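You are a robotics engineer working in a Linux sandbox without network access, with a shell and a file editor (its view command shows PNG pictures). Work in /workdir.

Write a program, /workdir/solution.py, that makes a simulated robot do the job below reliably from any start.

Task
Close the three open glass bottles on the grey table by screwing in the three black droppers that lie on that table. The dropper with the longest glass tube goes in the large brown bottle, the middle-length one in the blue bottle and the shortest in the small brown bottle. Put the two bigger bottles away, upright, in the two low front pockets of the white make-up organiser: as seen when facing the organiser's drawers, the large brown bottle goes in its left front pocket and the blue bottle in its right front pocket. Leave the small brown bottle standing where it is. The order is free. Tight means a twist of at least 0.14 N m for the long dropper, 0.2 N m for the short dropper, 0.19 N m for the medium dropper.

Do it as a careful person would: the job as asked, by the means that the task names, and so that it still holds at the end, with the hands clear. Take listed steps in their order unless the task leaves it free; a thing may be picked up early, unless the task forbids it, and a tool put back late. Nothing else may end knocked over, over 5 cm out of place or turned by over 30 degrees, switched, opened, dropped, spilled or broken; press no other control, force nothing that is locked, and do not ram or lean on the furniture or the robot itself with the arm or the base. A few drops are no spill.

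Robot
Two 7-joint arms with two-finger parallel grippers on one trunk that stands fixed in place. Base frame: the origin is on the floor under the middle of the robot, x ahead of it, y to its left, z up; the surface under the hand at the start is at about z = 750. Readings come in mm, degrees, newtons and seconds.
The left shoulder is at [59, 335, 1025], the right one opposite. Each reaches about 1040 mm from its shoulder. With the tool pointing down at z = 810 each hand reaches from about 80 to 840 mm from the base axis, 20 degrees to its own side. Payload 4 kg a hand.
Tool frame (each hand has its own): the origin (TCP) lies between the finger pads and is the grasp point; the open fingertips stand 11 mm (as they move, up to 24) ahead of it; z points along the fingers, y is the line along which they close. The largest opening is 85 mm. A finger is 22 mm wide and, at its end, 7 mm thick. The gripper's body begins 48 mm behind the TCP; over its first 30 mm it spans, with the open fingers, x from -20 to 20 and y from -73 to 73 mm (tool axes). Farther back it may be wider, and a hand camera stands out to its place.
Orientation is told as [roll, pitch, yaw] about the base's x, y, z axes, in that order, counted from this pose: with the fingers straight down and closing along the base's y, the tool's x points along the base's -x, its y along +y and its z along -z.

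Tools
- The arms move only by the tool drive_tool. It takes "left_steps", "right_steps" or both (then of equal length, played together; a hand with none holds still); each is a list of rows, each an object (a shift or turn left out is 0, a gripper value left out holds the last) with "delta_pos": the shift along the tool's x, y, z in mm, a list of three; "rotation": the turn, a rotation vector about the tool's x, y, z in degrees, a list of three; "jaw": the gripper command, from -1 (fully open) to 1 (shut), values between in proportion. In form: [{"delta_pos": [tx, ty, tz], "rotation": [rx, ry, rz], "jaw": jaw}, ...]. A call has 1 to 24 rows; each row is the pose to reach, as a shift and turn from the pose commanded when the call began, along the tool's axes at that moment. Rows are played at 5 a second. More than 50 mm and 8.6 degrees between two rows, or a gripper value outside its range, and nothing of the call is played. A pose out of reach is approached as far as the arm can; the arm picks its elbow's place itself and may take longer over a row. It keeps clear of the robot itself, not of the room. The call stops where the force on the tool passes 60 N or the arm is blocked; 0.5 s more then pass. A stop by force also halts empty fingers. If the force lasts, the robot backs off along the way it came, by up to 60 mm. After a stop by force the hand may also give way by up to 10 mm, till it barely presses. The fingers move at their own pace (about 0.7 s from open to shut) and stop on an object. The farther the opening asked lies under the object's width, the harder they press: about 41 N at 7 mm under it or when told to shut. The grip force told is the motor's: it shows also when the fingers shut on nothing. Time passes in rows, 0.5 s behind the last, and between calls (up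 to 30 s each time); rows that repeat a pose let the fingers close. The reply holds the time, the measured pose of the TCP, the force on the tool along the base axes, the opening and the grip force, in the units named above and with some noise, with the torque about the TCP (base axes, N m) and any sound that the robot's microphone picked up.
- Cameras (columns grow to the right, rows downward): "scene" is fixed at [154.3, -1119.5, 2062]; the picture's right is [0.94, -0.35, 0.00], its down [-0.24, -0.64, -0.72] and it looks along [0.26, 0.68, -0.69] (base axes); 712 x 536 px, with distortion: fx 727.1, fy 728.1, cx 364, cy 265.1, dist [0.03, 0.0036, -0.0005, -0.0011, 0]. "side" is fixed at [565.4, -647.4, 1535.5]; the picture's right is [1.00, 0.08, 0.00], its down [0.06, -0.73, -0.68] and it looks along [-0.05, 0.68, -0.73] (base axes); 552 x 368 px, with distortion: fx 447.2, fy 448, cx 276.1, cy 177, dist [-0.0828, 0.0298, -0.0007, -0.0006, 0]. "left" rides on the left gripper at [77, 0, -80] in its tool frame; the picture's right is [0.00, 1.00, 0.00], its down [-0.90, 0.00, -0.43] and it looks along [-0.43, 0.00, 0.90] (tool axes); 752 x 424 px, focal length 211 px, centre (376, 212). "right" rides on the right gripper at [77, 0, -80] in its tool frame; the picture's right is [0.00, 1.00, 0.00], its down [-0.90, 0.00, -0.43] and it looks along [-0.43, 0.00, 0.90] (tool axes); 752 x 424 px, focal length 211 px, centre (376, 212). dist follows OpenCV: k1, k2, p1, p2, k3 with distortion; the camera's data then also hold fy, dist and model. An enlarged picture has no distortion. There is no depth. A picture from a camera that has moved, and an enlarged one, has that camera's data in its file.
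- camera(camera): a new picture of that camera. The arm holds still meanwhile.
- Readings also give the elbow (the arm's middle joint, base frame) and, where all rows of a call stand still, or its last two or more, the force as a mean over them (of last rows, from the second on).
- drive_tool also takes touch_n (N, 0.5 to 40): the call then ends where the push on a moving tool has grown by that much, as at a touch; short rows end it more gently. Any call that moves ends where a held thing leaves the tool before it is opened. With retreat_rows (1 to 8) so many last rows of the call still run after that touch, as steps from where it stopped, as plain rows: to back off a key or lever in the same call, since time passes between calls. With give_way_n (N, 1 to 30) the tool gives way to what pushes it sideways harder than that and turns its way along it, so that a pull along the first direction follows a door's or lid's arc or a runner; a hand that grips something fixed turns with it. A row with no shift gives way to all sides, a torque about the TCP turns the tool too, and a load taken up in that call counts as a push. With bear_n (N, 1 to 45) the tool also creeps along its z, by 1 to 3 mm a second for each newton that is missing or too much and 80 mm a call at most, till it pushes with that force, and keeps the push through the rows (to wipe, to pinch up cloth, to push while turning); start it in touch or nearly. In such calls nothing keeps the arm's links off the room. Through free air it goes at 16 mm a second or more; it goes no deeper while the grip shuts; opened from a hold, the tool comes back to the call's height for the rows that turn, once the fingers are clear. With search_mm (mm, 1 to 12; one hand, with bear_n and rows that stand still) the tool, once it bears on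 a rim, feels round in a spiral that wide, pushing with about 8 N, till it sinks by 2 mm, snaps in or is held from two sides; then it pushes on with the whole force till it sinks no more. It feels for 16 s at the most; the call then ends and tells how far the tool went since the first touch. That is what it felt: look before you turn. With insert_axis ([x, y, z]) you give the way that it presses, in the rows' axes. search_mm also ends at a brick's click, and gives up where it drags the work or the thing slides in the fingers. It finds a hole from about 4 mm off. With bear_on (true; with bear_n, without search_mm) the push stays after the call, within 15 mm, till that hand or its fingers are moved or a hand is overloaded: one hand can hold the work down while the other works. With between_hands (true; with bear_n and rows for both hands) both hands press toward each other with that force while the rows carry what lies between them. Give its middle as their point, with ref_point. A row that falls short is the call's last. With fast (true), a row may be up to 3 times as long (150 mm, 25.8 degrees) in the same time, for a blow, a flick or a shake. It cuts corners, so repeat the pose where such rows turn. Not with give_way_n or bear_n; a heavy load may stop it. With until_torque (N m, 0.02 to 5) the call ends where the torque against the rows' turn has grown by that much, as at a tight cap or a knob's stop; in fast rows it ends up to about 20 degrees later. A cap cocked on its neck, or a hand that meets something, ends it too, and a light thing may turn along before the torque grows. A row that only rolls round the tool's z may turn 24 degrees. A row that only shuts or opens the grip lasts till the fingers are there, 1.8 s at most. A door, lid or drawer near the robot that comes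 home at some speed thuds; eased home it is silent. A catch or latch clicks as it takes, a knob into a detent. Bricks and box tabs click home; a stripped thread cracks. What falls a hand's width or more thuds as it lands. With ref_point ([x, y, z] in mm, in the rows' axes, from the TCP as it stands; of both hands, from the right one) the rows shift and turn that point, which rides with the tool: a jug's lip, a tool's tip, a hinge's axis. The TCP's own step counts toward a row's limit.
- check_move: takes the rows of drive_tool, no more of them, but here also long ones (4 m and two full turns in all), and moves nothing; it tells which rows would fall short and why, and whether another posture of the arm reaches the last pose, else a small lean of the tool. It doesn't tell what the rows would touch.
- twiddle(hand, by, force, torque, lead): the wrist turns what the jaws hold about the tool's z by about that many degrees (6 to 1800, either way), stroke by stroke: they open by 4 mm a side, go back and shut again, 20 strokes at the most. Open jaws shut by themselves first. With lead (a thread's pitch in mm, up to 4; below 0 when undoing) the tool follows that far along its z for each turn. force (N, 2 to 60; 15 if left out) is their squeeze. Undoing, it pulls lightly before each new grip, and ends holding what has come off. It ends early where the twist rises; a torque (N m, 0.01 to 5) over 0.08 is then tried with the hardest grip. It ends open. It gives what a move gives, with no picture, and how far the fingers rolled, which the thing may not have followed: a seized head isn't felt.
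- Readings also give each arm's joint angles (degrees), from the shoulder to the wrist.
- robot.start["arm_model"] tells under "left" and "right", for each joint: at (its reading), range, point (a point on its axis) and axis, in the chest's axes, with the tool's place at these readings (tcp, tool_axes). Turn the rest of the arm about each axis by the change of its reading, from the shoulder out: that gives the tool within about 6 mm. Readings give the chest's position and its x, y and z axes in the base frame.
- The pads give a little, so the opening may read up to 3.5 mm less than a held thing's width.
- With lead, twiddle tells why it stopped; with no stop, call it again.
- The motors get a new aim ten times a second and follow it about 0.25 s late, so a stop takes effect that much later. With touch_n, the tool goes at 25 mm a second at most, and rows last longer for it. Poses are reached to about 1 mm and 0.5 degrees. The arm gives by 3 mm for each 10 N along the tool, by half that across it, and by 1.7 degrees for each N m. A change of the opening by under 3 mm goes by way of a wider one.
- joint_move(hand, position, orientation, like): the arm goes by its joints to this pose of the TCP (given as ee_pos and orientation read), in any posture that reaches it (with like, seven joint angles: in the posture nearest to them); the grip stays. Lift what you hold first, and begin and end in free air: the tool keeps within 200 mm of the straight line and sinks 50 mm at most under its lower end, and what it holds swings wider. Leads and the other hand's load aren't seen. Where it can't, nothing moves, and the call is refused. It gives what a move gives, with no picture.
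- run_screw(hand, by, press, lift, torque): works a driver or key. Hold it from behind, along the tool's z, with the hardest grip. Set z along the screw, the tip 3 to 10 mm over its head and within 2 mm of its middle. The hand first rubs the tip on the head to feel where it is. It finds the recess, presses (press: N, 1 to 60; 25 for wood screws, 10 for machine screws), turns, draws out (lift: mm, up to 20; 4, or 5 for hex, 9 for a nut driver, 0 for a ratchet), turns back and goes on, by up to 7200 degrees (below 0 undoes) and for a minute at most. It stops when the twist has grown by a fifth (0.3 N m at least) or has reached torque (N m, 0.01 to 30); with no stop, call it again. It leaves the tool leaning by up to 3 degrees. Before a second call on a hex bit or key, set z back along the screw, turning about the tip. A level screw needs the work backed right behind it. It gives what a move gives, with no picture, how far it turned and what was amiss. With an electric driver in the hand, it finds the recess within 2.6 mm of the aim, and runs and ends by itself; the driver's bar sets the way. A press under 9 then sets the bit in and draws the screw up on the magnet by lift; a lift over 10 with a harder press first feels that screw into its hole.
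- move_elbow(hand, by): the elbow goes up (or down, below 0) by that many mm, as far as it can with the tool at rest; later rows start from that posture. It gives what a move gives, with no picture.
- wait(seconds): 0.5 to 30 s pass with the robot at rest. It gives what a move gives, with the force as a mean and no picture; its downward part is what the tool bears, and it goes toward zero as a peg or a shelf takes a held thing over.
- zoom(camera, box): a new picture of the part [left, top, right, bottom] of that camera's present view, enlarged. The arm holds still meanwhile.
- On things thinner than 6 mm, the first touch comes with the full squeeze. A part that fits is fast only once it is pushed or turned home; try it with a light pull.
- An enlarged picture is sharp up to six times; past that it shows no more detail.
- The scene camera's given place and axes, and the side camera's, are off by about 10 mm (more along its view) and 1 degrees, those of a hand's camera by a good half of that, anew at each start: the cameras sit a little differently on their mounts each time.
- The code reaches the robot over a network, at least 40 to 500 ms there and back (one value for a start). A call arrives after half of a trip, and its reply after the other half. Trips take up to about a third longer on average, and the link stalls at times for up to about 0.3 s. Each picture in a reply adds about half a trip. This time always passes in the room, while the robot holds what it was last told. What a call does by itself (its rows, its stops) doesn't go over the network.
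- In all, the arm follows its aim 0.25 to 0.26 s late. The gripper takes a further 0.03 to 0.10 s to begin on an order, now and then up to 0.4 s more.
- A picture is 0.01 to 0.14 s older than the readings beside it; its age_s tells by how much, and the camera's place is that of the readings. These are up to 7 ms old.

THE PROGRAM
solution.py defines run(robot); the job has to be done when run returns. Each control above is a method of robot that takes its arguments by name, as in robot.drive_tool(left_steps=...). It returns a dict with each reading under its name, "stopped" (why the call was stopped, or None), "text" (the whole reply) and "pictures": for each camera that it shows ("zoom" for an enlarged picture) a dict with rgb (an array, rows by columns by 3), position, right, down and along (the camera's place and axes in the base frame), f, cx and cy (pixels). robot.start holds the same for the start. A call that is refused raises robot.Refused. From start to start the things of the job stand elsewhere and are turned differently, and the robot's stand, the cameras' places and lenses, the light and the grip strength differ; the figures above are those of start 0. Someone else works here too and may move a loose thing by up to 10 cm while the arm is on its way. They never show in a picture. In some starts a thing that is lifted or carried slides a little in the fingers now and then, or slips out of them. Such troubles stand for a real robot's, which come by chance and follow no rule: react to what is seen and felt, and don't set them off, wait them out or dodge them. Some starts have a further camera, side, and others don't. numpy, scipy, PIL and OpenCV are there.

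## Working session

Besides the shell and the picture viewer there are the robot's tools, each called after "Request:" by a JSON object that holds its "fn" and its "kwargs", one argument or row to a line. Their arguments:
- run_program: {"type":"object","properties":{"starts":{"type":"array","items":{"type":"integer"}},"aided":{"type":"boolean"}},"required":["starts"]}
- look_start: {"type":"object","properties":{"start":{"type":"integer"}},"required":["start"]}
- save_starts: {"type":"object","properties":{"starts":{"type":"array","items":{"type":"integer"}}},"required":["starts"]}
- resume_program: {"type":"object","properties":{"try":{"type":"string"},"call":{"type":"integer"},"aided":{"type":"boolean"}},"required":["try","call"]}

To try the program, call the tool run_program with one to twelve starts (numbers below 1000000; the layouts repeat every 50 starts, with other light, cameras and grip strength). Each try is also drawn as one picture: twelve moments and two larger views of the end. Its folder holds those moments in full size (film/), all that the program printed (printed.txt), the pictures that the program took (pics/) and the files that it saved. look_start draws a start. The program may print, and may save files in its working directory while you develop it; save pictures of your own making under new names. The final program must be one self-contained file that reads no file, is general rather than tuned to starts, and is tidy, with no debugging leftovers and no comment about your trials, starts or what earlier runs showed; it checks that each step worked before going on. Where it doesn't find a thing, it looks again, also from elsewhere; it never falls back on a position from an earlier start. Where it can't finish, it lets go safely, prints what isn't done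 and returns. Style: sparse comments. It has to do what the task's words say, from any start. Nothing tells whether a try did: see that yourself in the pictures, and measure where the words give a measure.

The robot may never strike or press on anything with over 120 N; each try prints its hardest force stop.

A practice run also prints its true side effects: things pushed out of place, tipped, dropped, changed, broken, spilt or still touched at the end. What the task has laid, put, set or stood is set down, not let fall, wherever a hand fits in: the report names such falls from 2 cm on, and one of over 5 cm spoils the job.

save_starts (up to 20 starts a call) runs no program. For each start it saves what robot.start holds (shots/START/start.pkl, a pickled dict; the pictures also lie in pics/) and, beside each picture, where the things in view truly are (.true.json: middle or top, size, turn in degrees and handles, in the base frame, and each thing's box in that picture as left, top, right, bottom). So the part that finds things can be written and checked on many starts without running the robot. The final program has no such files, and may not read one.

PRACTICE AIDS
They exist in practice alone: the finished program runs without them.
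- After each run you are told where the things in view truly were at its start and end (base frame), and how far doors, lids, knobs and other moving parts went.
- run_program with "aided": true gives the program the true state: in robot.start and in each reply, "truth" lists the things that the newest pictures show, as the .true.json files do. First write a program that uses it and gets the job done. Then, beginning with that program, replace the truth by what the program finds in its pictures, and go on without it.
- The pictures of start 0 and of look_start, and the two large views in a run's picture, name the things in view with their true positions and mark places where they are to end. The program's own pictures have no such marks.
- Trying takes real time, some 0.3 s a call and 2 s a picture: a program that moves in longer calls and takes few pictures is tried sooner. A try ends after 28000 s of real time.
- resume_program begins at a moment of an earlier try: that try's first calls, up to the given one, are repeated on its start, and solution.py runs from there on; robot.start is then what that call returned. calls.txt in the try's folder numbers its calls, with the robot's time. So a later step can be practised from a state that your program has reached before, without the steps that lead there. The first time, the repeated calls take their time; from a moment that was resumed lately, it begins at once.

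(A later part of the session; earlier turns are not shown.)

```bash
cd /workdir && ls && wc -l src/*.py dev/*.py && cat build.sh && cat dev/x_j.py dev/rec.py
```

```text
build.sh
dev
dump.py
mont.py
pics
runs
shots
solution.py
src
start0
v
   196 src/a_geom.py
   347 src/b_world.py
   378 src/c_vision.py
   104 src/d_find.py
   244 src/d_look.py
   226 src/e_plan.py
   437 src/f_job.py
    35 dev/aid.py
    58 dev/base0.py
    30 dev/env.py
    20 dev/handview.py
    23 dev/layouts.py
    14 dev/load.py
    14 dev/ortho.py
    21 dev/rec.py
     4 dev/show.py
     9 dev/spots.py
     6 dev/sub.py
    14 dev/t1.py
    11 dev/t10.py
    12 dev/t11.py
     9 dev/t12.py
    17 dev/t13.py
    33 dev/t14.py
    23 dev/t15.py
     7 dev/t16.py
    14 dev/t17.py
    18 dev/t18.py
    12 dev/t19.py
     9 dev/t2.py
     9 dev/t20.py
    17 dev/t21.py
    12 dev/t22.py
    19 dev/t23.py
    10 dev/t24.py
    32 dev/t25.py
    21 dev/t26.py
    19 dev/t27.py
    25 dev/t3.py
    18 dev/t4.py
     7 dev/t5.py
    23 dev/t6.py
    14 dev/t7.py
    19 dev/t8.py
    17 dev/t9.py
    12 dev/tr.py
     9 dev/trace.py
    30 dev/x_1.py
    13 dev/x_2.py
    17 dev/x_3.py
    21 dev/x_4.py
    23 dev/x_5.py
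    14 dev/x_6.py
    19 dev/x_7.py
    17 dev/x_8.py
    14 dev/x_9.py
    31 dev/x_calib.py
    15 dev/x_fall.py
    44 dev/x_j.py
     7 dev/x_s.py
  2893 total
#!/bin/bash
cd /workdir; cat src/[a-z]_*.py dev/rec.py "$@" > solution.py
BN={'large brown bottle':'large dropper bottle','blue bottle':'lavender bottle','small brown bottle':'slim dropper bottle'}
RESUME=None
def log(*a,truth=None,held=None,save=False):
    m=JOB.mover; r=m.robot; o=[]
    for x in a:
        if isinstance(x,dict): x={k:v for k,v in x.items() if k not in('holding','held','working')}; x=' '.join(f'{k}={v if not isinstance(v,(float,tuple)) else np.round(v,1)}' for k,v in x.items())
        o.append(f'{x:.1f}' if isinstance(x,(float,np.floating)) else (str(np.round(x,3).tolist()) if isinstance(x,np.ndarray) and abs(x).max()<=1 else str(x)[:160]))
    if held: truth=held[1]
    if truth is not None and r.truth:
        t=r.truth.get(BN.get(truth.name,truth.name))
        if t: o.append(f"|T{r.truth_n.get(t['name'])} {t['centre']} y{t['yaw']} t{t['tilt']}")
        if t and held:
            T=m.tool(held[0]); o.append(f"err {carry(held[2],(0,0,(truth.tube-39.4)/2))-carry(inverse(T),t['centre'])}")
    print(r.n,f"{m.state['time']:.0f}s",*o,flush=True)
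    if save:
        th=JOB.room.things
        with open('states.pkl','ab') as f: _pk.dump((r.n,dict(things=[{k:v for k,v in vars(t).items() if k!='dropper'} for t in th],table=JOB.room.table,org=JOB.room.organiser,mounts=JOB.eyes.mounts,exits=JOB.exits,aim=m.aim,grip=m.grip,held={h:t and th.index(t) for h,t in m.held.items()},state={k:v for k,v in m.state.items() if k not in('pictures','truth')})),f)
def restore(J,run,n):
    with open(f'/workdir/runs/{run}/states.pkl','rb') as f:
        while True:
            k,d=_pk.load(f)
            if k==n: break
    m=J.mover; th=J.room.things
    for t,v in zip(th,d['things']): vars(t).update(v)
    J.room.table=d['table']; J.room.organiser=d['org']; J.eyes.mounts=d['mounts']; J.eyes.doubt=.3; J.exits=d['exits']; m.aim=d['aim']; m.grip=d['grip']
    m.held={h:None if i is None else th[i] for h,i in d['held'].items()}; m.state={**m.state,**d['state']}
def run(robot):
    global JOB
    import sys,traceback; OUT=sys.stdout; F=sys.stdout=open('log.txt','w')
    r=Rec(robot)
    if RESUME:
        with open(f'/workdir/runs/{RESUME[0]}/rec.pkl','rb') as f: s0=_pk.load(f)[3]
        for p in s0['pictures'].values(): p['rgb']=cv2.imdecode(p['rgb'],1)
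        r.start={**s0,**{k:v for k,v in r.start.items() if k!='pictures'}}; r.n=RESUME[1]
    JOB=Job(r)
    try:
        if RESUME:
            restore(JOB,*RESUME[:2]); exec(RESUME[2],globals())
        else: JOB.run()
    except Exception as t:
        log('TROUBLE FATAL',repr(t),save=True); traceback.print_exc(file=F)
    finally:
        log('END',[(b.closed,b.stowed) for b in JOB.bottles])
        sys.stdout=OUT; F.close(); L=open('log.txt').read().splitlines(); print('\n'.join([l[:130] for l in L if 'TROUBLE' in l][:5]+L[-1:]))

import pickle as _pk, time as _tm
np.set_printoptions(precision=1,suppress=True,linewidth=200)
class Rec:
    def __init__(s,robot):
        s._r=robot; s.start=robot.start; s.Refused=robot.Refused; s.n=0; s.truth={}; s.truth_n={}; s.state_name=''; s.f=open('rec.pkl','wb'); s.put('start',{},robot.start)
    def put(s,name,k,r):
        for t in r.get('truth',[]) or []: s.truth[t['name']]=t; s.truth_n[t['name']]=s.n
        d={a:b for a,b in r.items() if a!='pictures'}
        d['pictures']={c:{a:(cv2.imencode('.png',b)[1] if a=='rgb' else b) for a,b in p.items()} for c,p in r.get('pictures',{}).items()}
        _pk.dump((s.n,name,k,d),s.f); s.f.flush()
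    def __getattr__(s,name):
        def f(**k):
            r=getattr(s._r,name)(**k); s.n+=1; s.put(name,k,r); return r
        return f
def look_pose(target,direction,lean,dist,camera_up=False):
    R=slant(direction,lean,camera_up); al=R@np.array([-.43,0,.903])
    return tool_at(np.array(target)-al*dist,R,(77,0,-80))
def pproj(pic,P):
    d=np.asarray(P,float)-pic['position']; z=d@np.array(pic['along'])
    return np.stack([pic['cx']+pic['f']*(d@np.array(pic['right']))/z,pic['cy']+pic['f']*(d@np.array(pic['down']))/z],-1)
```

```bash
cd /workdir && cat src/f_job.py
```

```text
# ---------------------------------------------------------------- the job

class Job:
    def __init__(self, robot):
        self.mover = Mover(robot)
        self.room = self.mover.room
        self.bottles = the_bottles()
        self.eyes = Eyes(self.mover, self.bottles)
        self.room.things = self.bottles + self.eyes.droppers
        self.doubted = []  # places where a thing was missed
        self.exits = {}  # for each hand at work: the opening and the shifts by which it leaves

    # Grasping and letting go

    def look_again(self, hand, thing):
        """Make sure that a thing is still where it was."""
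        before = thing.place
        self.mover.call("wait", seconds=0.5)
        seen = self.eyes.spot_bottle(hand, thing) if thing in self.bottles else self.eyes.spot_dropper(hand, thing)
        if not seen or norm(thing.collar(thing.place)[:3, 3] - thing.collar(before)[:3, 3]) > 7 \
                or thing.place[:3, 2] @ before[:3, 2] < 0.98:
            if not any(norm((before - place)[:3, 3]) < 4 for place in self.doubted):
                self.doubted.append(before)
                raise Trouble(f"the {thing.name} is not where it was")
            thing.place = before  # it has since been found there again from elsewhere

    def come_to(self, hand, thing, posture, opening, way):
        """Bring open fingers round a thing; way gives the path for the place where it is seen."""
        mover = self.mover
        mover.jaws(hand, opening)
        mover.travel(hand, posture)
        self.look_again(hand, thing)
        high, first = mover.aim[hand], way(thing.place)[0]
        self.exits[hand] = (opening, [(high[2, 3] - first[2, 3]) * UP])
        mover.glide(hand, first, step=20)
        self.look_again(hand, thing)
        path = way(thing.place)
        self.exits[hand][1].insert(0, (path[0] - path[-1])[:3, 3])
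        if not mover.drive(hand, path[:-1], touch_n=5):
            mover.settle(hand, path[-2], 1.0)
            mover.glide(hand, shifted(mover.aim[hand], (path[-1] - path[-2])[:3, 3]), touch_n=5)
        if norm((mover.tool(hand) - path[-1])[:3, 3]) > 4:
            raise Trouble(f"the {hand} hand touched something on its way to the {thing.name}")
        mover.settle(hand, path[-1])

    def shut_on(self, hand, width, name):
        found = self.mover.jaws(hand, 0)
        if not width - 4 < found < width + 2.5:
            raise Trouble(f"the {hand} hand shut to {found:.0f} mm, which is not the {name}")
        return found

    def leave(self, hand):
        """Open, and draw back."""
        if hand in self.exits:
            opening, shifts = self.exits.pop(hand)
            self.mover.held[hand] = None
            self.mover.jaws(hand, opening)
            for shift in shifts:
                self.mover.glide(hand, shifted(self.mover.aim[hand], shift), step=15)

    def rest(self):
        for hand in sorted(HANDS, key=lambda h: -self.mover.tool(h)[2, 3]) * 2:
            self.mover.rest(hand)

    # Droppers

    def pick(self, thing, hand, grasp=SLANTING):
        """Take up a lying dropper, or a fallen bottle, by the collar."""
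        mover = self.mover
        posture = plan_pick(mover, hand, thing, thing.collar(thing.place), grasp)
        if posture is None:
            raise NoWay(f"there is no room to pick up the {thing.name}")
        self.come_to(hand, thing, posture, WIDE, lambda place: pick_path(thing.collar(place), grasp))
        log('dropper', lying_values(thing.collar(thing.place)), truth=thing)
        self.shut_on(hand, 2 * COLLAR_RADIUS, thing.name)
        mover.take(hand, thing)
        mover.grip[hand][1, 3] -= thing.collar(mover.grip[hand])[1, 3]
        for rise in (35, 35):
            mover.glide(hand, shifted(mover.aim[hand], rise * UP), step=10)
            self.check_grip(hand)
        del self.exits[hand]

    def check_grip(self, hand):
        if self.mover.opening(hand) < 17:
            raise Trouble(f"the {self.mover.held[hand].name} has slipped in the {hand} hand")

    def lay_down(self, hand, thing, grasp=SLANTING, picker=None):
        """Lay a held dropper on the table where the picker can take it up."""
        mover = self.mover
        spots = free_spots(self.room, (560, SIDE[hand] * 20, self.room.table), 45, [])
        for spot, direction in itertools.product(spots[:150:3], (-SIDE[picker or hand] * 35, 0)):
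            head = lying([*spot + COLLAR_RADIUS * UP, direction, 0])
            if self.room.gap(moved_balls(head, thing.shape()), table=False) > 35:
                posture = plan_pick(mover, hand, thing, head, grasp)
                if posture is not None and (picker is None or plan_pick(mover, picker, thing, head) is not None):
                    break
        else:
            raise NoWay(f"there is no room to lay down the {thing.name}")
        mover.travel(hand, posture)
        path = pick_path(head, grasp)
        mover.glide(hand, path[0], step=20, touch_n=3)
        self.exits[hand] = (WIDE, [130 * UP])
        mover.glide(hand, path[-1], step=4, touch_n=3)
        self.leave(hand)
        thing.place = head

    def any_grasp(self, thing, grasps):
        """The first hand and grasp with which a lying thing can be picked up."""
        head = thing.collar(thing.place)
        for grasp, hand in itertools.product(grasps, sorted(HANDS, key=lambda h: -SIDE[h] * head[1, 3])):
            if plan_pick(self.mover, hand, thing, head, grasp) is not None:
                return hand, grasp
        raise NoWay(f"there is no room to pick up the {thing.name}")

    def relay(self, dropper, picker):
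        """Move a dropper that can't be picked up as it lies."""
        hand, grasp = self.any_grasp(dropper, FROM_TOP + [SLANTING])
        self.pick(dropper, hand, grasp)
        self.lay_down(hand, dropper, grasp, picker)

    # Closing a bottle

    def close(self, bottle):
        """Close a bottle; or, where that can't be done as things lie, move one of them so that it can."""
        mover, dropper = self.mover, bottle.dropper
        options = [s for s in (plan_station(mover, bottle, bottle.place[:3, 3], w) for w in HANDS) if s]
        if not options:
            return self.make_room(bottle)
        options.sort(key=lambda s: -s.ease)
        station = next((s for s in options if bottle.capped
                        or plan_pick(mover, s.worker, dropper, dropper.place) is not None), None)
        if station is None:
            return self.relay(dropper, options[0].worker)
        log('station', vars(station))
        worker = station.worker
        if bottle.capped:
            mover.jaws(worker, WIDE)
        else:
            self.pick(dropper, worker)
        mover.travel(worker, station.working)
        self.hold(bottle, station)
        self.exits[worker] = (WIDE, [60 * UP, station.back])
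        if bottle.capped:
            mover.glide(worker, shifted(mover.aim[worker], -station.back), step=15)
            if mover.glide(worker, turn_pose(bottle.collar(bottle.place)[:3, 3], station.second, PICK_LEAN), 5, touch_n=4):
                raise Trouble(f"the {worker} hand touched something on its way to the {dropper.name}")
        else:
            self.insert(bottle, station)
        self.screw(bottle, station)
        bottle.closed = True
        self.leave(worker)
        self.leave(station.holder)

    def make_room(self, bottle):
        """Carry a bottle to where both hands can work on it."""
        for spot in free_spots(self.room, bottle.place[:3, 3], 70, [bottle])[:60:6]:
            if any(plan_station(self.mover, bottle, spot, w) for w in HANDS) and plan_carry(self.mover, bottle, spot):
                bottle.stowed = False
                return self.carry(bottle, spot)
        raise NoWay(f"there is no room to close the {bottle.name}")

    def hold(self, bottle, station):
        mover, hand = self.mover, station.holder
        self.come_to(hand, bottle, station.holding, 2 * bottle.radius + 14,
                     lambda place: hold_path(place[:3, 3], station.hold))
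        self.shut_on(hand, 2 * bottle.radius, bottle.name)
        self.eyes.spot_bottle(hand, bottle)
        tool = mover.tool(hand)
        aside = carry(inverse(tool), carry(bottle.place, bottle.height * UP))[1]
        bottle.place = shifted(bottle.place, -aside * tool[:3, 1] * (1, 1, 0))

    def measure_grip(self, bottle, station):
        """See with the holder's camera how the dropper lies in the worker's fingers."""
        mover, hand, dropper = self.mover, station.worker, bottle.dropper
        mouth = carry(bottle.place, bottle.height * UP)
        high, grip = mouth + (dropper.tube + HOVER) * UP, mover.grip[hand]
        views, tools = [], []
        for rise, direction in ((ABOVE, station.second), (0, station.second), (0, station.first)):
            self.check_grip(hand)
            if mover.glide(hand, upright(grip, high + rise * UP, direction), step=15, touch_n=4):
                raise Trouble(f"the {dropper.name} touched something above the bottle")
            mover.call("wait", seconds=0.5)
            shown = [mouth + 5 * UP, mouth + min(62, dropper.tube + HOVER) * UP]
            views.append(self.eyes.close(station.holder, shown, 6) or self.eyes.wide(station.holder))
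            tools.append(mover.tool(hand))
        found, strength, beyond = fit_tube(views[1:], tools[1:], views[0], grip, dropper.tube)
        log('grip', found[:3, 3], found[:3, 2], strength * 100, beyond, held=(hand, dropper, found))
        if strength < 0.008:
            raise Trouble(f"the tube of the {dropper.name} does not show above the bottle")
        mover.grip[hand] = found

    def insert(self, bottle, station):
        """Bring the tube into the bottle and the collar over its neck; where that fails, draw the tube out again."""
        mover, hand = self.mover, station.worker
        waiting = mover.aim[hand]
        try:
            self.measure_grip(bottle, station)
            self.seat(bottle, station)
        except Trouble:
            mover.glide(hand, shifted(mover.aim[hand], (waiting - mover.aim[hand])[2, 3] * UP), step=10)
            mover.glide(hand, waiting, step=15)
            del self.exits[hand]
            raise
        bottle.capped, mover.held[hand] = True, None

    def seat(self, bottle, station):
        mover, hand, dropper = self.mover, station.worker, bottle.dropper
        mouth, grip = carry(bottle.place, bottle.height * UP), mover.grip[hand]

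        def lower(height, aside, by, step, within):
            """Go down from a height over the mouth till something is touched; gives where the rim is then."""
            begin = upright(grip, mouth + height * UP + aside, station.first)
            mover.glide(hand, shifted(mover.aim[hand], (begin - mover.tool(hand))[2, 3] * UP), step=10)
            mover.settle(hand, begin, within)
            mover.glide(hand, shifted(mover.aim[hand], -by * UP), step=step, touch_n=3)
            self.check_grip(hand)
            return carry(mover.tool(hand), grip[:3, 3]) - mouth

        for aside, direction in ((0, 0), (3, 0), (3, 180), (3, 90), (3, 270)):
            rim = lower(dropper.tube + 8, aside * heading(station.hold[0] + direction), dropper.tube + 4, 4, 0.8)
            log('tube in', rim)
            if rim[2] < 8:
                break
        else:
            raise Trouble(f"the tube of the {dropper.name} does not go into the bottle")
        # Each landing on the lip makes it less likely that the neck is there; the holder sees depth less well.
        places = level_grid(5, 0.25)
        deep = places @ heading(station.hold[0])
        likely = np.exp(-deep ** 2 / 4.5 - ((places ** 2).sum(1) - deep ** 2) / 1.6)
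        for _ in range(20):
            rim = lower(3, places[ndimage.gaussian_filter(likely.reshape(41, 41), 3).argmax()], 18, 1.5, 0.5)
            log('collar', rim)
            if rim[2] < -SEATED / 2:
                return
            likely *= 1 - 0.9 * np.exp(-(np.linalg.norm((places - rim)[:, :2], axis=1) / 1.3) ** 4)
        raise Trouble(f"the collar of the {dropper.name} does not go over the neck")

    def twist(self, hand, axis, count):
        """The clockwise twist that a hand puts on an upright axis, as a mean of so many readings."""
        mover, readings = self.mover, []
        for _ in range(count):
            mover.call("wait", seconds=0.5)
            lever = (mover.tool(hand)[:3, 3] - axis) / 1000
            readings.append(mover.state[hand + "_ft_torque"][2] + np.cross(lever, mover.state[hand + "_mean force"])[2])
        return float(np.mean(readings))

    def regrip(self, station, rim):
        """Open, swing back round the collar and grip it anew."""
        mover, hand = self.mover, station.worker
        goal, now = turn_pose(rim, station.first, station.lean), mover.aim[hand]
        swing = wrap(station.first - bearing(now[:3, 2]))
        count = int(abs(swing) / 7.5) + 1
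        path = [swung(now, rim, swing * k / count * UP) for k in range(1, count + 1)]
        mover.jaws(hand, LOOSE)
        mover.drive(hand, path[:-1] + between(path[-1], goal, 15))
        mover.settle(hand, goal, 1.0)
        self.shut_on(hand, 2 * COLLAR_RADIUS, "collar")

    def screw(self, bottle, station):
        mover, hand, turned = self.mover, station.worker, 0.0
        rim = carry(bottle.place, (bottle.height - SKIRT + 1) * UP)
        while turned < 1100:
            self.regrip(station, rim)
            if turned < 120:
                mover.glide(hand, shifted(mover.aim[hand], -2 * UP), step=1, touch_n=2)
            begin, facing = mover.aim[hand], bearing(mover.tool(hand)[:3, 2])
            stopped = mover.drive(hand, [shifted(swung(begin, rim, -a * UP), -a / 360 * PITCH * UP)
                                         for a in np.arange(5, station.stroke + 1, 5)], until_torque=0.15)
            turned += max(wrap(facing - bearing(mover.tool(hand)[:3, 2])), 5)
            if stopped: log('stroke', turned, truth=bottle.dropper)
            if stopped and self.tighten(bottle, station, rim):
                return
        raise Trouble(f"the {bottle.dropper.name} turns without getting tight")

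    def tighten(self, bottle, station, rim):
        """Turn on in small steps till the twist is well over what tight means; False where the collar runs freely."""
        mover, hand = self.mover, station.worker
        wanted = max(1.5 * bottle.tight, bottle.tight + 0.1)
        self.regrip(station, rim)
        seen = []
        for _ in range(int(station.stroke / 2)):
            mover.glide(hand, swung(mover.aim[hand], rim, -2 * UP))
            seen.append(self.twist(hand, rim, 1))
            if seen[-1] > bottle.tight + 0.04:
                seen[-1] = self.twist(hand, rim, 4)
            if seen[-1] >= wanted or (len(seen) > 7 and max(seen[-5:]) < 0.09):
                break
        log('twist', np.array(seen) * 100, truth=bottle.dropper)
        return max(seen) > bottle.tight + 0.04

    # Carrying a bottle

    def carry(self, bottle, goal):
        """Carry a bottle by its collar, or its neck, and set it down at a place."""
        mover, plan = self.mover, plan_carry(self.mover, bottle, goal)
        if plan is None:
            raise NoWay(f"there is no way to carry the {bottle.name}")
        hand, posture, grasp, corners, end = plan
        planned = bottle.place
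        self.come_to(hand, bottle, posture, WIDE, lambda place: approach(shifted(grasp, (place - planned)[:3, 3])))
        width = self.shut_on(hand, 2 * COLLAR_RADIUS if bottle.capped else 19, bottle.name)
        grasp = mover.aim[hand]
        mover.take(hand, bottle)
        back = [grasp]  # the way back to the last place with free table below
        for corner in [shifted(grasp, (corners[0] - grasp)[2, 3] * UP)] + corners[1:]:
            stopped = mover.glide(hand, corner, step=10)
            log('  leg', mover.opening(hand), stopped)
            if mover.opening(hand) < 5:
                raise Trouble(f"the {bottle.name} has slipped out of the {hand} hand")
            if stopped:
                break
            over_goal = norm((corner - end)[:2, 3]) < 1
            back = [corner] + (back if over_goal else [])
            slid = abs(mover.opening(hand) - width) > 0.25 or mover.state[hand + "_gripper_force"] < 12
            if slid and not over_goal:
                break
        else:
            if self.set_down(hand, end):
                mover.call("wait", seconds=0.5)
                if not self.eyes.spot_bottle(hand, bottle):
                    raise Trouble(f"the {bottle.name} does not stand where it was set down")
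                return
        mover.drive(hand, through([mover.aim[hand]] + back), touch_n=6)
        self.set_down(hand, shifted(mover.aim[hand], (grasp - mover.aim[hand])[2, 3] * UP))
        raise Trouble(f"the {bottle.name} slid or met something, and was set down on the way")

    def set_down(self, hand, end):
        """Lower a held bottle till it stands, and let go; False where it meets something too early."""
        mover = self.mover
        mover.glide(hand, shifted(end, -6 * UP), step=4, touch_n=3)
        log('down', mover.tool(hand)[2, 3] - end[2, 3], bool(mover.state['stopped']), mover.opening(hand))
        if mover.tool(hand)[2, 3] - end[2, 3] > SAG + 4:
            return False
        mover.held[hand].place = pose((end @ mover.grip[hand])[:3, 3])
        self.exits[hand] = (LOOSE, [retreat(end)])
        self.leave(hand)
        return True

    def stand_up(self, bottle):
        """Set a fallen bottle on its foot again."""
        hand, grasp = self.any_grasp(bottle, FALLEN)
        bottle.stowed = False
        self.pick(bottle, hand, grasp)
        self.put_bottle(hand, bottle)

    def put_bottle(self, hand, bottle):
        """Stand a held bottle on a free spot of the table."""
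        mover = self.mover
        spots = free_spots(self.room, (640, 100 * bottle.pocket, self.room.table), 65, [])
        plan = plan_setting(mover, hand, bottle, mover.grip[hand], spots[:90:3])
        if plan is None:
            raise NoWay(f"there is no room to set down the {bottle.name}")
        posture, end = plan
        mover.travel(hand, posture)
        if not self.set_down(hand, end):
            raise Trouble(f"the {bottle.name} met something before it stood")

    # The whole

    def let_go(self):
        """Put down what is held, and take the hands out of the way."""
        mover = self.mover
        for hand in sorted(HANDS, key=lambda h: -mover.tool(h)[2, 3]):
            if mover.opening(hand) < 5:
                mover.held[hand] = None
            if mover.held[hand] is None:
                self.leave(hand)
        for hand, thing in mover.held.items():
            if thing is not None:
                self.exits.pop(hand, None)
                mover.rest(OTHER[hand])
                (self.put_bottle if thing in self.bottles else self.lay_down)(hand, thing)
        self.rest()

    def recover(self):
        """Let go safely and see anew where everything is."""
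        for _ in range(3):
            try:
                self.let_go()
                return self.eyes.review()
            except Trouble as trouble:
                log('TROUBLE in recover', str(trouble))
                print(trouble)

    def step(self, bottle):
        self.let_go()
        if bottle.place is None or (bottle.dropper.place is None and not bottle.capped):
            raise Unseen(f"the {bottle.name} or its dropper is not to be seen")
        if not bottle.standing():
            self.stand_up(bottle)
        elif not bottle.closed:
            if bottle.stowed:
                bottle.home = bottle.place[:3, 3]
            self.close(bottle)
        else:
            self.carry(bottle, self.room.goal(bottle))
            bottle.stowed = True

    def work(self):
        """Take the next step for one bottle after the other, till a last look finds all done or nothing helps."""
        setbacks, reviewed = dict.fromkeys(self.bottles, 0), False
        for _ in range(40):
            left = [b for b in self.bottles if not b.done() and setbacks[b] < 8]
            if not left and reviewed:
                break
            reviewed = not left
            if left:
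                bottle = min(left, key=lambda b: setbacks[b] // 4)
                try:
                    log('step', bottle.name, save=True)
                    self.step(bottle)
                    continue
                except Trouble as trouble:
                    log('TROUBLE', str(trouble), save=True)
                    print(trouble)
                    setbacks[bottle] += 2 if isinstance(trouble, NoWay) else 3 if isinstance(trouble, Unseen) else 1
            self.recover()

    def begin(self):
        for _ in range(3):
            try:
                self.rest()
                for hand in HANDS:
                    self.mover.jaws(hand, 10)
                return self.eyes.survey()
            except Trouble as trouble:
                log('TROUBLE in survey', str(trouble))
                print(trouble)
        raise Trouble("the table could not be surveyed")

    def run(self):
        self.begin()
        log('survey', self.eyes.mounts, self.room.table, self.room.organiser[:3, 3])
        self.work()
        self.let_go()
```

```bash
cd /workdir && cat src/a_geom.py src/b_world.py
```

```text
"""Close three dropper bottles and put the two bigger ones away in the organiser."""
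import itertools

import cv2
import numpy as np
from scipy import ndimage
from scipy.optimize import least_squares
from scipy.spatial.transform import Rotation

HANDS = ("left", "right")
OTHER = {"left": "right", "right": "left"}
SIDE = {"left": 1.0, "right": -1.0}
UP = np.array([0.0, 0.0, 1.0])
TOOL_DOWN = np.diag([-1.0, 1.0, -1.0])


class Trouble(Exception):
    """A step did not work; the message says what was seen or felt."""


class NoWay(Trouble):
    """A move could not be planned."""


class Unseen(Trouble):
    """A thing was not found."""


# ---------------------------------------------------------------- geometry

def norm(v):
    return float(np.linalg.norm(v))


def unit(v):
    return np.asarray(v, float) / norm(v)


def wrap(angle):
    return (angle + 180.0) % 360.0 - 180.0


def heading(angle):
    return np.array([np.cos(np.radians(angle)), np.sin(np.radians(angle)), 0.0])


def bearing(v):
    return float(np.degrees(np.arctan2(v[1], v[0])))


def turn(vector):
    """Rotation matrix of a rotation vector in degrees."""
    return cv2.Rodrigues(np.radians(np.asarray(vector, float)))[0]


def turn_of(matrix):
    return Rotation.from_matrix(matrix).as_rotvec(degrees=True)


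def pose(position=(0, 0, 0), axes=np.eye(3)):
    T = np.eye(4)
    T[:3, :3] = axes
    T[:3, 3] = position
    return T


def inverse(T):
    return pose(-T[:3, :3].T @ T[:3, 3], T[:3, :3].T)


def carry(T, points):
    return np.asarray(points, float) @ T[:3, :3].T + T[:3, 3]


def shifted(T, shift):
    return pose(T[:3, 3] + shift, T[:3, :3])


def swung(T, centre, vector):
    R = turn(vector)
    return pose(centre + R @ (T[:3, 3] - centre), R @ T[:3, :3])


def frame_along(origin, axis):
    """A frame whose z is the axis."""
    z = unit(axis)
    x = unit(np.cross(np.eye(3)[np.argmin(np.abs(z))], z))
    return pose(origin, np.column_stack([x, np.cross(z, x), z]))


def slant(direction, lean, camera_up=False):
    """Tool axes: fingers lean from straight down toward a direction and close level."""
    R = turn([0, 0, direction]) @ turn([0, -lean, 0]) @ TOOL_DOWN
    return R @ turn([0, 0, 180]) if camera_up else R


def tool_at(point, axes, local):
    """The tool pose that puts a point given in tool axes on a point of the room."""
    return pose(np.asarray(point, float) - axes @ np.asarray(local, float), axes)


def between(A, B, step=40.0, angle=7.0):
    shift, spin = B[:3, 3] - A[:3, 3], turn_of(B[:3, :3] @ A[:3, :3].T)
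    n = int(max(norm(shift) / step, norm(spin) / angle)) + 1
    return [pose(A[:3, 3] + shift * k / n, turn(spin * k / n) @ A[:3, :3]) for k in range(1, n + 1)]


# ---------------------------------------------------------------- the robot's own shape

def finger_reach(opening):
    """How far the fingertips stand ahead of the TCP."""
    return np.sqrt(57.15 ** 2 - (opening / 2 - 5.2) ** 2) - 32.3


def hand_balls(opening):
    """The hand as balls (x, y, z, radius) in tool axes; the first 16 are the fingertips."""
    tip, half = finger_reach(opening), opening / 2
    balls = [(x, s * (half + 6), tip - back, 6.5) for s in (-1, 1) for x in (-5, 5) for back in (6, 15, 24, 33)]
    near = np.array([half + 22, tip - 50])
    far = np.array([53 + 0.13 * opening, -64 - 0.24 * opening])
    for s in (-1, 1):
        for x in (-8, 8):
            balls.append((x, s * (half + 9), tip - 45, 9))
            balls += [(x, s * y, z, 11) for y, z in np.linspace(near, far, 4)]
            balls.append((x, s * 42, -82, 11))
    balls += [(0, y, z, 18) for y in (-22, 0, 22) for z in (-68, -92)]
    balls += [(26 * np.cos(a), 26 * np.sin(a), -114, 13) for a in np.arange(8) * np.pi / 4]
    balls += [(0, 0, z, 39) for z in (-140, -165, -190, -215)]
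    balls += [(-45, y, z, 13) for y in (-5, 5) for z in (-95, -112)]
    balls += [(82, 0, -98, 19), (50, 0, -118, 7), (63, 0, -111, 7)]
    balls += [(x, y, -154, 15) for x in (45, 66) for y in (-36, -12, 12, 36)]
    return np.array(balls, float)


def moved_balls(T, balls):
    return np.column_stack([carry(T, balls[:, :3]), balls[:, 3]])


def ball_gap(a, b):
    if not len(a) or not len(b):
        return np.inf
    square = (a[:, :3] ** 2).sum(1)[:, None] + (b[:, :3] ** 2).sum(1) - 2 * a[:, :3] @ b[:, :3].T
    return float((np.sqrt(np.maximum(square, 0)) - a[:, 3:] - b[:, 3]).min())


class Arm:
    """Kinematics of one arm, from the model that the robot gives."""

    def __init__(self, start, hand):
        model = start["arm_model"][hand]
        chest = pose(start["chest position"], np.array(start["chest axes"]).T)
        self.hand = hand
        self.zero = np.array(model["at"], float)
        self.low, self.high = np.array(model["range"], float).T
        self.points = carry(chest, model["point"])
        self.axes = np.array([unit(chest[:3, :3] @ a) for a in model["axis"]])
        self.tool = chest @ pose(model["tcp"], Rotation.from_matrix(np.array(model["tool_axes"]).T).as_matrix())
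        self.skew = np.array([np.cross(np.eye(3), a) for a in self.axes])
        self.skew2 = self.skew @ self.skew

    def chain(self, q):
        a = np.radians(q - self.zero)[:, None, None]
        steps = np.eye(3) + np.sin(a) * self.skew + (1 - np.cos(a)) * self.skew2
        R, t = np.eye(3), np.zeros(3)
        points, axes = np.empty((7, 3)), np.empty((7, 3))
        for k in range(7):
            points[k], axes[k] = R @ self.points[k] + t, R @ self.axes[k]
            R = R @ steps[k]
            t = points[k] - R @ self.points[k]
        return pose(R @ self.tool[:3, 3] + t, R @ self.tool[:3, :3]), points, axes

    def solve(self, goal, q, rounds=30):
        """The joint angles nearest to q that reach the goal, or None."""
        q = np.array(q, float)
        for _ in range(rounds):
            T, points, axes = self.chain(q)
            spin = cv2.Rodrigues(goal[:3, :3] @ T[:3, :3].T)[0].ravel()
            error = np.concatenate([(goal[:3, 3] - T[:3, 3]) / 300, spin])
            if norm(error) < 2e-3:
                return q
            r = (T[:3, 3] - points) / 300
            J = np.vstack([(axes[:, [1, 2, 0]] * r[:, [2, 0, 1]] - axes[:, [2, 0, 1]] * r[:, [1, 2, 0]]).T, axes.T])
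            step = np.degrees(J.T @ np.linalg.solve(J @ J.T + 1e-3 * np.eye(6), error))
            q += step * min(1.0, 30 / np.abs(step).max())
        return None

    def slack(self, q):
        """Degrees to the nearest joint limit."""
        return float(np.minimum(q - self.low, self.high - q).min())

    def balls(self, q):
        T, points, _ = self.chain(q)
        upper = np.linspace(points[1], points[3], 8)[2:]
        lower = np.linspace(points[3], points[5], 7)[1:]
        wrist = carry(T, [(0, 0, -245), (0, 0, -280)])
        return np.column_stack([np.vstack([upper, lower, wrist]), [54] * 6 + [50] * 6 + [42, 48]])


# ---------------------------------------------------------------- the things of the job

SKIRT = 12.7  # how far a tight collar reaches down over the neck
SEATED = 9.4  # the same before its thread takes
PITCH = 2.7


class Thing:
    """Something loose; place is its frame in the room, or None while it is held or not found."""
    place = None

    def balls(self):
        return moved_balls(self.place, self.shape())


class Dropper(Thing):
    """A dropper; its frame has z along the glass tube from the middle of the collar's rim."""

    def __init__(self, name, tube):
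        self.name, self.tube = name, tube

    def shape(self):
        balls = [(0, 0, -9, 12), (0, 0, -25, 7), (0, 0, -36, 7)]
        return np.array(balls + [(0, 0, z, 4) for z in np.linspace(4, self.tube - 3, 10)], float)

    def collar(self, place):
        return place


class Bottle(Thing):
    """A glass bottle; its frame has z up its axis from the middle of its foot."""

    def __init__(self, name, colour, radius, shoulder, height, dropper, tight, pocket):
        self.name, self.colour, self.dropper, self.tight, self.pocket = name, colour, dropper, tight, pocket
        self.radius, self.shoulder, self.height = radius, shoulder, height
        self.capped = self.closed = False
        self.stowed = not pocket
        self.home = None  # where it ends if it has no pocket

    def shape(self):
        r = self.radius
        balls = [(0, 0, z, r + 1) for z in np.linspace(r, self.shoulder, 8)] + [(0, 0, self.height - 9, 11.5)]
        balls += [(0.7 * r * x, 0.7 * r * y, 0.4 * r, 0.4 * r) for x, y in ((1, 0), (-1, 0), (0, 1), (0, -1))]
        if self.capped:
            balls += [(0, 0, self.height + z, r) for z, r in ((0, 11.5), (13, 7), (23, 7))]
        return np.array(balls, float)

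    def collar(self, place):
        """The frame of its dropper when that is screwed in."""
        return place @ pose((self.height - SKIRT) * UP, turn((180, 0, 0)))

    def done(self):
        return self.closed and self.stowed and self.standing()

    def standing(self):
        return self.place is not None and self.place[2, 2] > 0.9


def the_bottles():
    return [Bottle("large brown bottle", "brown", 21.0, 82.0, 111.0, Dropper("long dropper", 89.6), 0.14, 1),
            Bottle("blue bottle", "blue", 16.2, 52.0, 79.0, Dropper("medium dropper", 57.6), 0.19, -1),
            Bottle("small brown bottle", "brown", 12.3, 36.0, 58.0, Dropper("short dropper", 36.6), 0.20, 0)]


# Boxes (low and high corner) in the organiser's frame: x into it, y to its left, z up,
# from the middle of the foot of its front.
ORGANISER_BOXES = np.array(
    [((0, -81, 0), (185, 81, 124)), ((-24, -14, 22), (0, 16, 122)), ((25, -60, 0), (80, 60, 178)),
     ((85, -85, 0), (185, 85, 260)), ((0, -192, 0), (9, 192, 76)), ((83, -192, 0), (185, 192, 112)),
     ((0, -192, 0), (185, 192, 5)), ((185, -2000, 0), (400, 2000, 2000)),
     ((-60, -2000, 0), (185, -340, 220)), ((-60, 340, 0), (185, 2000, 220))]
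    + [((x, y, 0), (x + 28, y + 7, top)) for y in (-192, 185) for x, top in ((0, 92), (28, 106), (56, 118))], float)
POCKET = np.array([45.0, 137.0, 7.0])
# What is kept clear of until the table has been seen, in the base's axes from the table's height.
UNSEEN_BOXES = np.array([((0, -2000, 0), (2000, 2000, 140)), ((720, -2000, 0), (2000, 2000, 270))], float)


class Room:
    """What is known of the table and of what stands on it."""

    def __init__(self, table):
        self.table = table
        self.organiser = None
        self.things = []

    def goal(self, bottle):
        """Where a bottle's foot is to end."""
        return carry(self.organiser, POCKET * (1, bottle.pocket, 1)) if bottle.pocket else bottle.home

    def before(self, point):
        """Whether a point lies on the robot's side of the organiser, or beside it."""
        x, y, _ = (-1, 0, 0) if self.organiser is None else carry(inverse(self.organiser), point)
        return x < 0 or abs(y) > 200

    def gap(self, balls, apart=(), table=True):
        """The least distance from the balls to the room, leaving out the things named apart."""
        gap = (balls[:, 2] - balls[:, 3]).min() - self.table if table else np.inf
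        frame, boxes = self.organiser, ORGANISER_BOXES
        if frame is None:
            frame, boxes = pose(self.table * UP), UNSEEN_BOXES
        p = carry(inverse(frame), balls[:, :3])[:, None]
        out = np.maximum(np.maximum(boxes[:, 0] - p, p - boxes[:, 1]), 0)
        gap = min(gap, (np.sqrt((out ** 2).sum(2)) - balls[:, 3:]).min())
        others = [t.balls() for t in self.things if t.place is not None and t not in apart]
        return min(gap, ball_gap(balls, np.vstack(others))) if others else gap


# ---------------------------------------------------------------- moving

REST = np.array([340.0, 440.0, 1030.0])


class Mover:
    """Plans and makes the moves of both arms."""

    def __init__(self, robot):
        self.robot = robot
        self.state = robot.start
        self.arms = {h: Arm(robot.start, h) for h in HANDS}
        self.room = Room(750.0)
        self.aim = {h: self.tool(h) for h in HANDS}
        self.held = {h: None for h in HANDS}
        self.grip = {h: None for h in HANDS}
        self.random = np.random.default_rng(0)

    def call(self, name, **arguments):
        reply = getattr(self.robot, name)(**arguments)
        self.state = {**self.state, **reply}
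        return reply

    def tool(self, hand):
        angles = Rotation.from_euler("xyz", self.state[hand + "_orientation"], degrees=True)
        return pose(self.state[hand + "_ee_pos"], angles.as_matrix() @ TOOL_DOWN)

    def joints(self, hand):
        return np.array(self.state[hand + "_joint angles"], float)

    def opening(self, hand):
        return float(np.clip(self.state[hand + "_width"], 0, 85))

    def take(self, hand, thing):
        """From now on the thing rides with the hand; grip is its frame in the tool."""
        self.held[hand], self.grip[hand], thing.place = thing, inverse(self.tool(hand)) @ thing.place, None

    def body(self, hand, q=None, opening=None):
        """The arm, its hand and what that holds, as balls."""
        q = self.joints(hand) if q is None else q
        own = hand_balls(self.opening(hand) if opening is None else opening)
        if self.held[hand] is not None:
            own = np.vstack([own, moved_balls(self.grip[hand], self.held[hand].shape())])
        return np.vstack([moved_balls(self.arms[hand].chain(q)[0], own), self.arms[hand].balls(q)])

    def postures(self, hand, goal):
        """Joint angles that reach the goal, with the elbow up and out, the easiest first."""
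        arm, s = self.arms[hand], SIDE[hand]
        wrist = carry(goal, (0, 0, -310)) - arm.points[1]
        if norm(wrist) > 728:
            return []
        found = []
        for twist, roll, bend in itertools.product((-45, -5, -85), (30, -120), (70, -70)):
            seed = np.array([-s * bearing(wrist) + twist * 0.7, 35, twist, 90, roll, bend, 0.0])
            axes = arm.chain(seed)[0][:3, :3].T @ goal[:3, :3]
            seed[6] = s * bearing([axes[0, 0] + axes[1, 1], axes[1, 0] - axes[0, 1]])
            q = arm.solve(goal, seed)
            if q is not None and arm.slack(wrap(q)) > 5 and all(np.abs(wrap(q - f)).max() > 12 for f in found):
                found.append(wrap(q))
        return sorted(found, key=lambda q: self.strain(hand, q))

    def strain(self, hand, q):
        arm = self.arms[hand]
        return (abs(q[2] + 40) / 40 + 3 * max(0.0, 1 - arm.slack(q) / 35) + 2 * max(0.0, 1 - abs(q[5]) / 25)
                + (0.5 if q[5] < 0 else 0.0) + max(0.0, q[1] - 70) / 20)

    def follow(self, hand, q, path):
        """The postures along a path of the tool, or None where the arm can't follow it."""
        arm, postures = self.arms[hand], []
        for T in path:
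            nearest = arm.solve(T, q, rounds=8)
            if nearest is None or arm.slack(nearest) < 6 or nearest[3] < 14 or np.abs(nearest - q).max() > 35:
                return None
            q = nearest
            postures.append(q)
        return postures

    def plan(self, hand, path, other=None):
        """The best posture from which the arm follows the path, clear of the room and of the balls other."""
        best = None
        for q in self.postures(hand, path[0])[:4]:
            postures = self.follow(hand, q, path)
            if postures is None:
                continue
            links = np.vstack([self.arms[hand].balls(p) for p in postures[::2] + postures[-1:]])
            if self.room.gap(links) < 15 or (other is not None and ball_gap(links, other) < 25):
                continue
            strain = max(self.strain(hand, p) for p in postures)
            if best is None or strain < best[0]:
                best = (strain, postures)
        return best

    def route(self, hand, goal, direct=True):
        """Joint-space corners of a free way to a posture."""
        arm, start = self.arms[hand], self.joints(hand)
        other = self.body(OTHER[hand])

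        def room_for(q):
            balls = self.body(hand, q)
            own = balls[:-14]
            return min(self.room.gap(balls), ball_gap(balls, other) - 10,
                       (own[:, 0] - own[:, 3]).min() - 190, ball_gap(own, balls[-14:-9]) - 10)

        ends = [(q, min(room_for(q) - 3, 30)) for q in (start, goal)]

        def free(a, b):
            count = int(np.abs(b - a).max() / 3) + 2
            for k in self.random.permutation(count):
                q = a + (b - a) * k / (count - 1)
                need = min([30] + [gap + 0.3 * np.abs(q - end).max() for end, gap in ends])
                if room_for(q) < need:
                    return False
            return True

        if direct and free(start, goal):
            return [goal]

        def raised(q, rise):
            T = arm.chain(q)[0]
            postures = self.follow(hand, q, between(T, shifted(T, (-0.4 * rise, SIDE[hand] * 0.3 * rise, rise))))
            return q if postures is None else postures[-1]

        for rise in (60, 140, 220) if direct else ():
            a, b = raised(start, rise), raised(goal, rise)
            for corners in ([b], [a], [a, b]):
                way = [start] + corners + [goal]
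                if all(free(*leg) for leg in zip(way, way[1:])):
                    return way[1:]
        a, b = raised(start, 80), raised(goal, 80)
        a, b = a if free(start, a) else start, b if free(b, goal) else goal
        for attempt in range(300):
            via = a + (b - a) * self.random.uniform(0.2, 0.8) + self.random.normal(0, 10 + attempt / 8, 7)
            if arm.slack(via) > 8 and -110 < via[2] < 10 and free(a, via) and free(via, b):
                return [q for q in (a, via, b) if q is not start and q is not goal] + [goal]
        raise NoWay(f"no free way for the {hand} arm")

    def travel(self, hand, goal):
        """Go by the joints to a posture; by another way where the robot refuses one."""
        for attempt in range(5):
            if all(self.stretch(hand, q) for corner in self.route(hand, goal, attempt == 0) for q in self.legs(hand, corner)):
                return
        raise NoWay(f"the {hand} arm refuses a move")

    def legs(self, hand, goal):
        """Postures on the way to a goal, between which the tool goes nearly straight."""
        for count in range(1, 8):
            legs = np.linspace(self.joints(hand), goal, count + 1)
            if all(self.nearly_straight(self.arms[hand], a, b) for a, b in zip(legs, legs[1:])):
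                break
        return legs[1:]

    def stretch(self, hand, q):
        """One straight move in joint space, shortened by rows while the robot refuses it; False where it can't be."""
        arm = self.arms[hand]
        goal = arm.chain(q)[0]
        angles = Rotation.from_matrix(goal[:3, :3] @ TOOL_DOWN).as_euler("xyz", degrees=True)
        for share in (0.35, 0.5, 1.0):
            try:
                self.call("joint_move", hand=hand, position=goal[:3, 3].tolist(), orientation=angles.tolist(),
                          like=q.tolist())
                self.aim[hand] = self.tool(hand) if self.state["stopped"] else goal
                break
            except self.robot.Refused:
                log('refused', hand, self.joints(hand), q)
                begin = self.joints(hand)
                part = begin + (q - begin) * share
                corners = [arm.chain(p)[0] for p in np.linspace(begin, part, 8)[1:]]
                path = [T for a, b in zip([self.aim[hand]] + corners, corners) for T in between(a, b, 25)]
                postures = self.follow(hand, begin, path)
                if postures is None or np.abs(postures[-1] - part).max() > 30:
                    return False
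                if self.drive(hand, path):
                    break
        if self.state["stopped"]:
            raise Trouble(f"the {hand} arm was stopped: {self.state['stopped']}")
        return True

    def reach(self, hand, goal):
        """Go to a pose in free air; False where there is no room or no way."""
        other = self.body(OTHER[hand])
        plan = self.plan(hand, [goal], other)
        if plan is None:
            return False
        balls = self.body(hand, plan[1][0])
        if min(self.room.gap(balls), ball_gap(balls, other)) < 20:
            return False
        try:
            self.travel(hand, plan[1][0])
        except NoWay:
            return False
        return True

    def resting(self, hand):
        return norm(self.tool(hand)[:3, 3] - REST * (1, SIDE[hand], 1)) < 15

    def rest(self, hand):
        """Take a hand out of the way, to its own side."""
        return self.resting(hand) or self.reach(hand, pose(REST * (1, SIDE[hand], 1), slant(SIDE[hand] * 50, 0)))

    @staticmethod
    def nearly_straight(arm, a, b):
        way = np.array([arm.chain(q)[0][:3, 3] for q in np.linspace(a, b, 9)])
        off = np.linalg.norm(way - np.linspace(way[0], way[-1], 9), axis=1).max()
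        return off < 120 and way[:, 2].min() > min(way[0, 2], way[-1, 2]) - 30

    def drive(self, hand, poses, openings=None, **options):
        """Play one row for each pose; gives why it stopped, if it did."""
        for first in range(0, len(poses), 24):
            rows = []
            for k, T in enumerate(poses[first:first + 24], first):
                step = inverse(self.aim[hand]) @ T
                rows.append({"delta_pos": step[:3, 3].tolist(), "rotation": turn_of(step[:3, :3]).tolist()})
                if openings is not None:
                    width = openings[k] if isinstance(openings, list) else openings
                    rows[-1]["jaw"] = float(np.clip(1 - width / 42.5, -1, 1))
            self.call("drive_tool", **{hand + "_steps": rows}, **options)
            self.aim[hand] = T
            if self.state["stopped"] or "bear_n" in options or "give_way_n" in options:
                self.aim[hand] = self.tool(hand)
            if self.state["stopped"]:
                break
        return self.state["stopped"]

    def glide(self, hand, goal, step=40.0, angle=7.0, **options):
        return self.drive(hand, between(self.aim[hand], goal, step, angle), **options)

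    def jaws(self, hand, opening):
        self.drive(hand, [self.aim[hand]], opening)
        return self.opening(hand)

    def settle(self, hand, goal, within=0.6):
        """Take out what the arm is off from a pose close by."""
        for _ in range(5):
            now = self.tool(hand)
            off, spin = goal[:3, 3] - now[:3, 3], turn_of(goal[:3, :3] @ now[:3, :3].T)
            if norm(off * (1, 1, 0.6)) < within and norm(spin) < within:
                break
            self.glide(hand, pose(self.aim[hand][:3, 3] + 0.7 * off, turn(0.7 * spin) @ self.aim[hand][:3, :3]))
```

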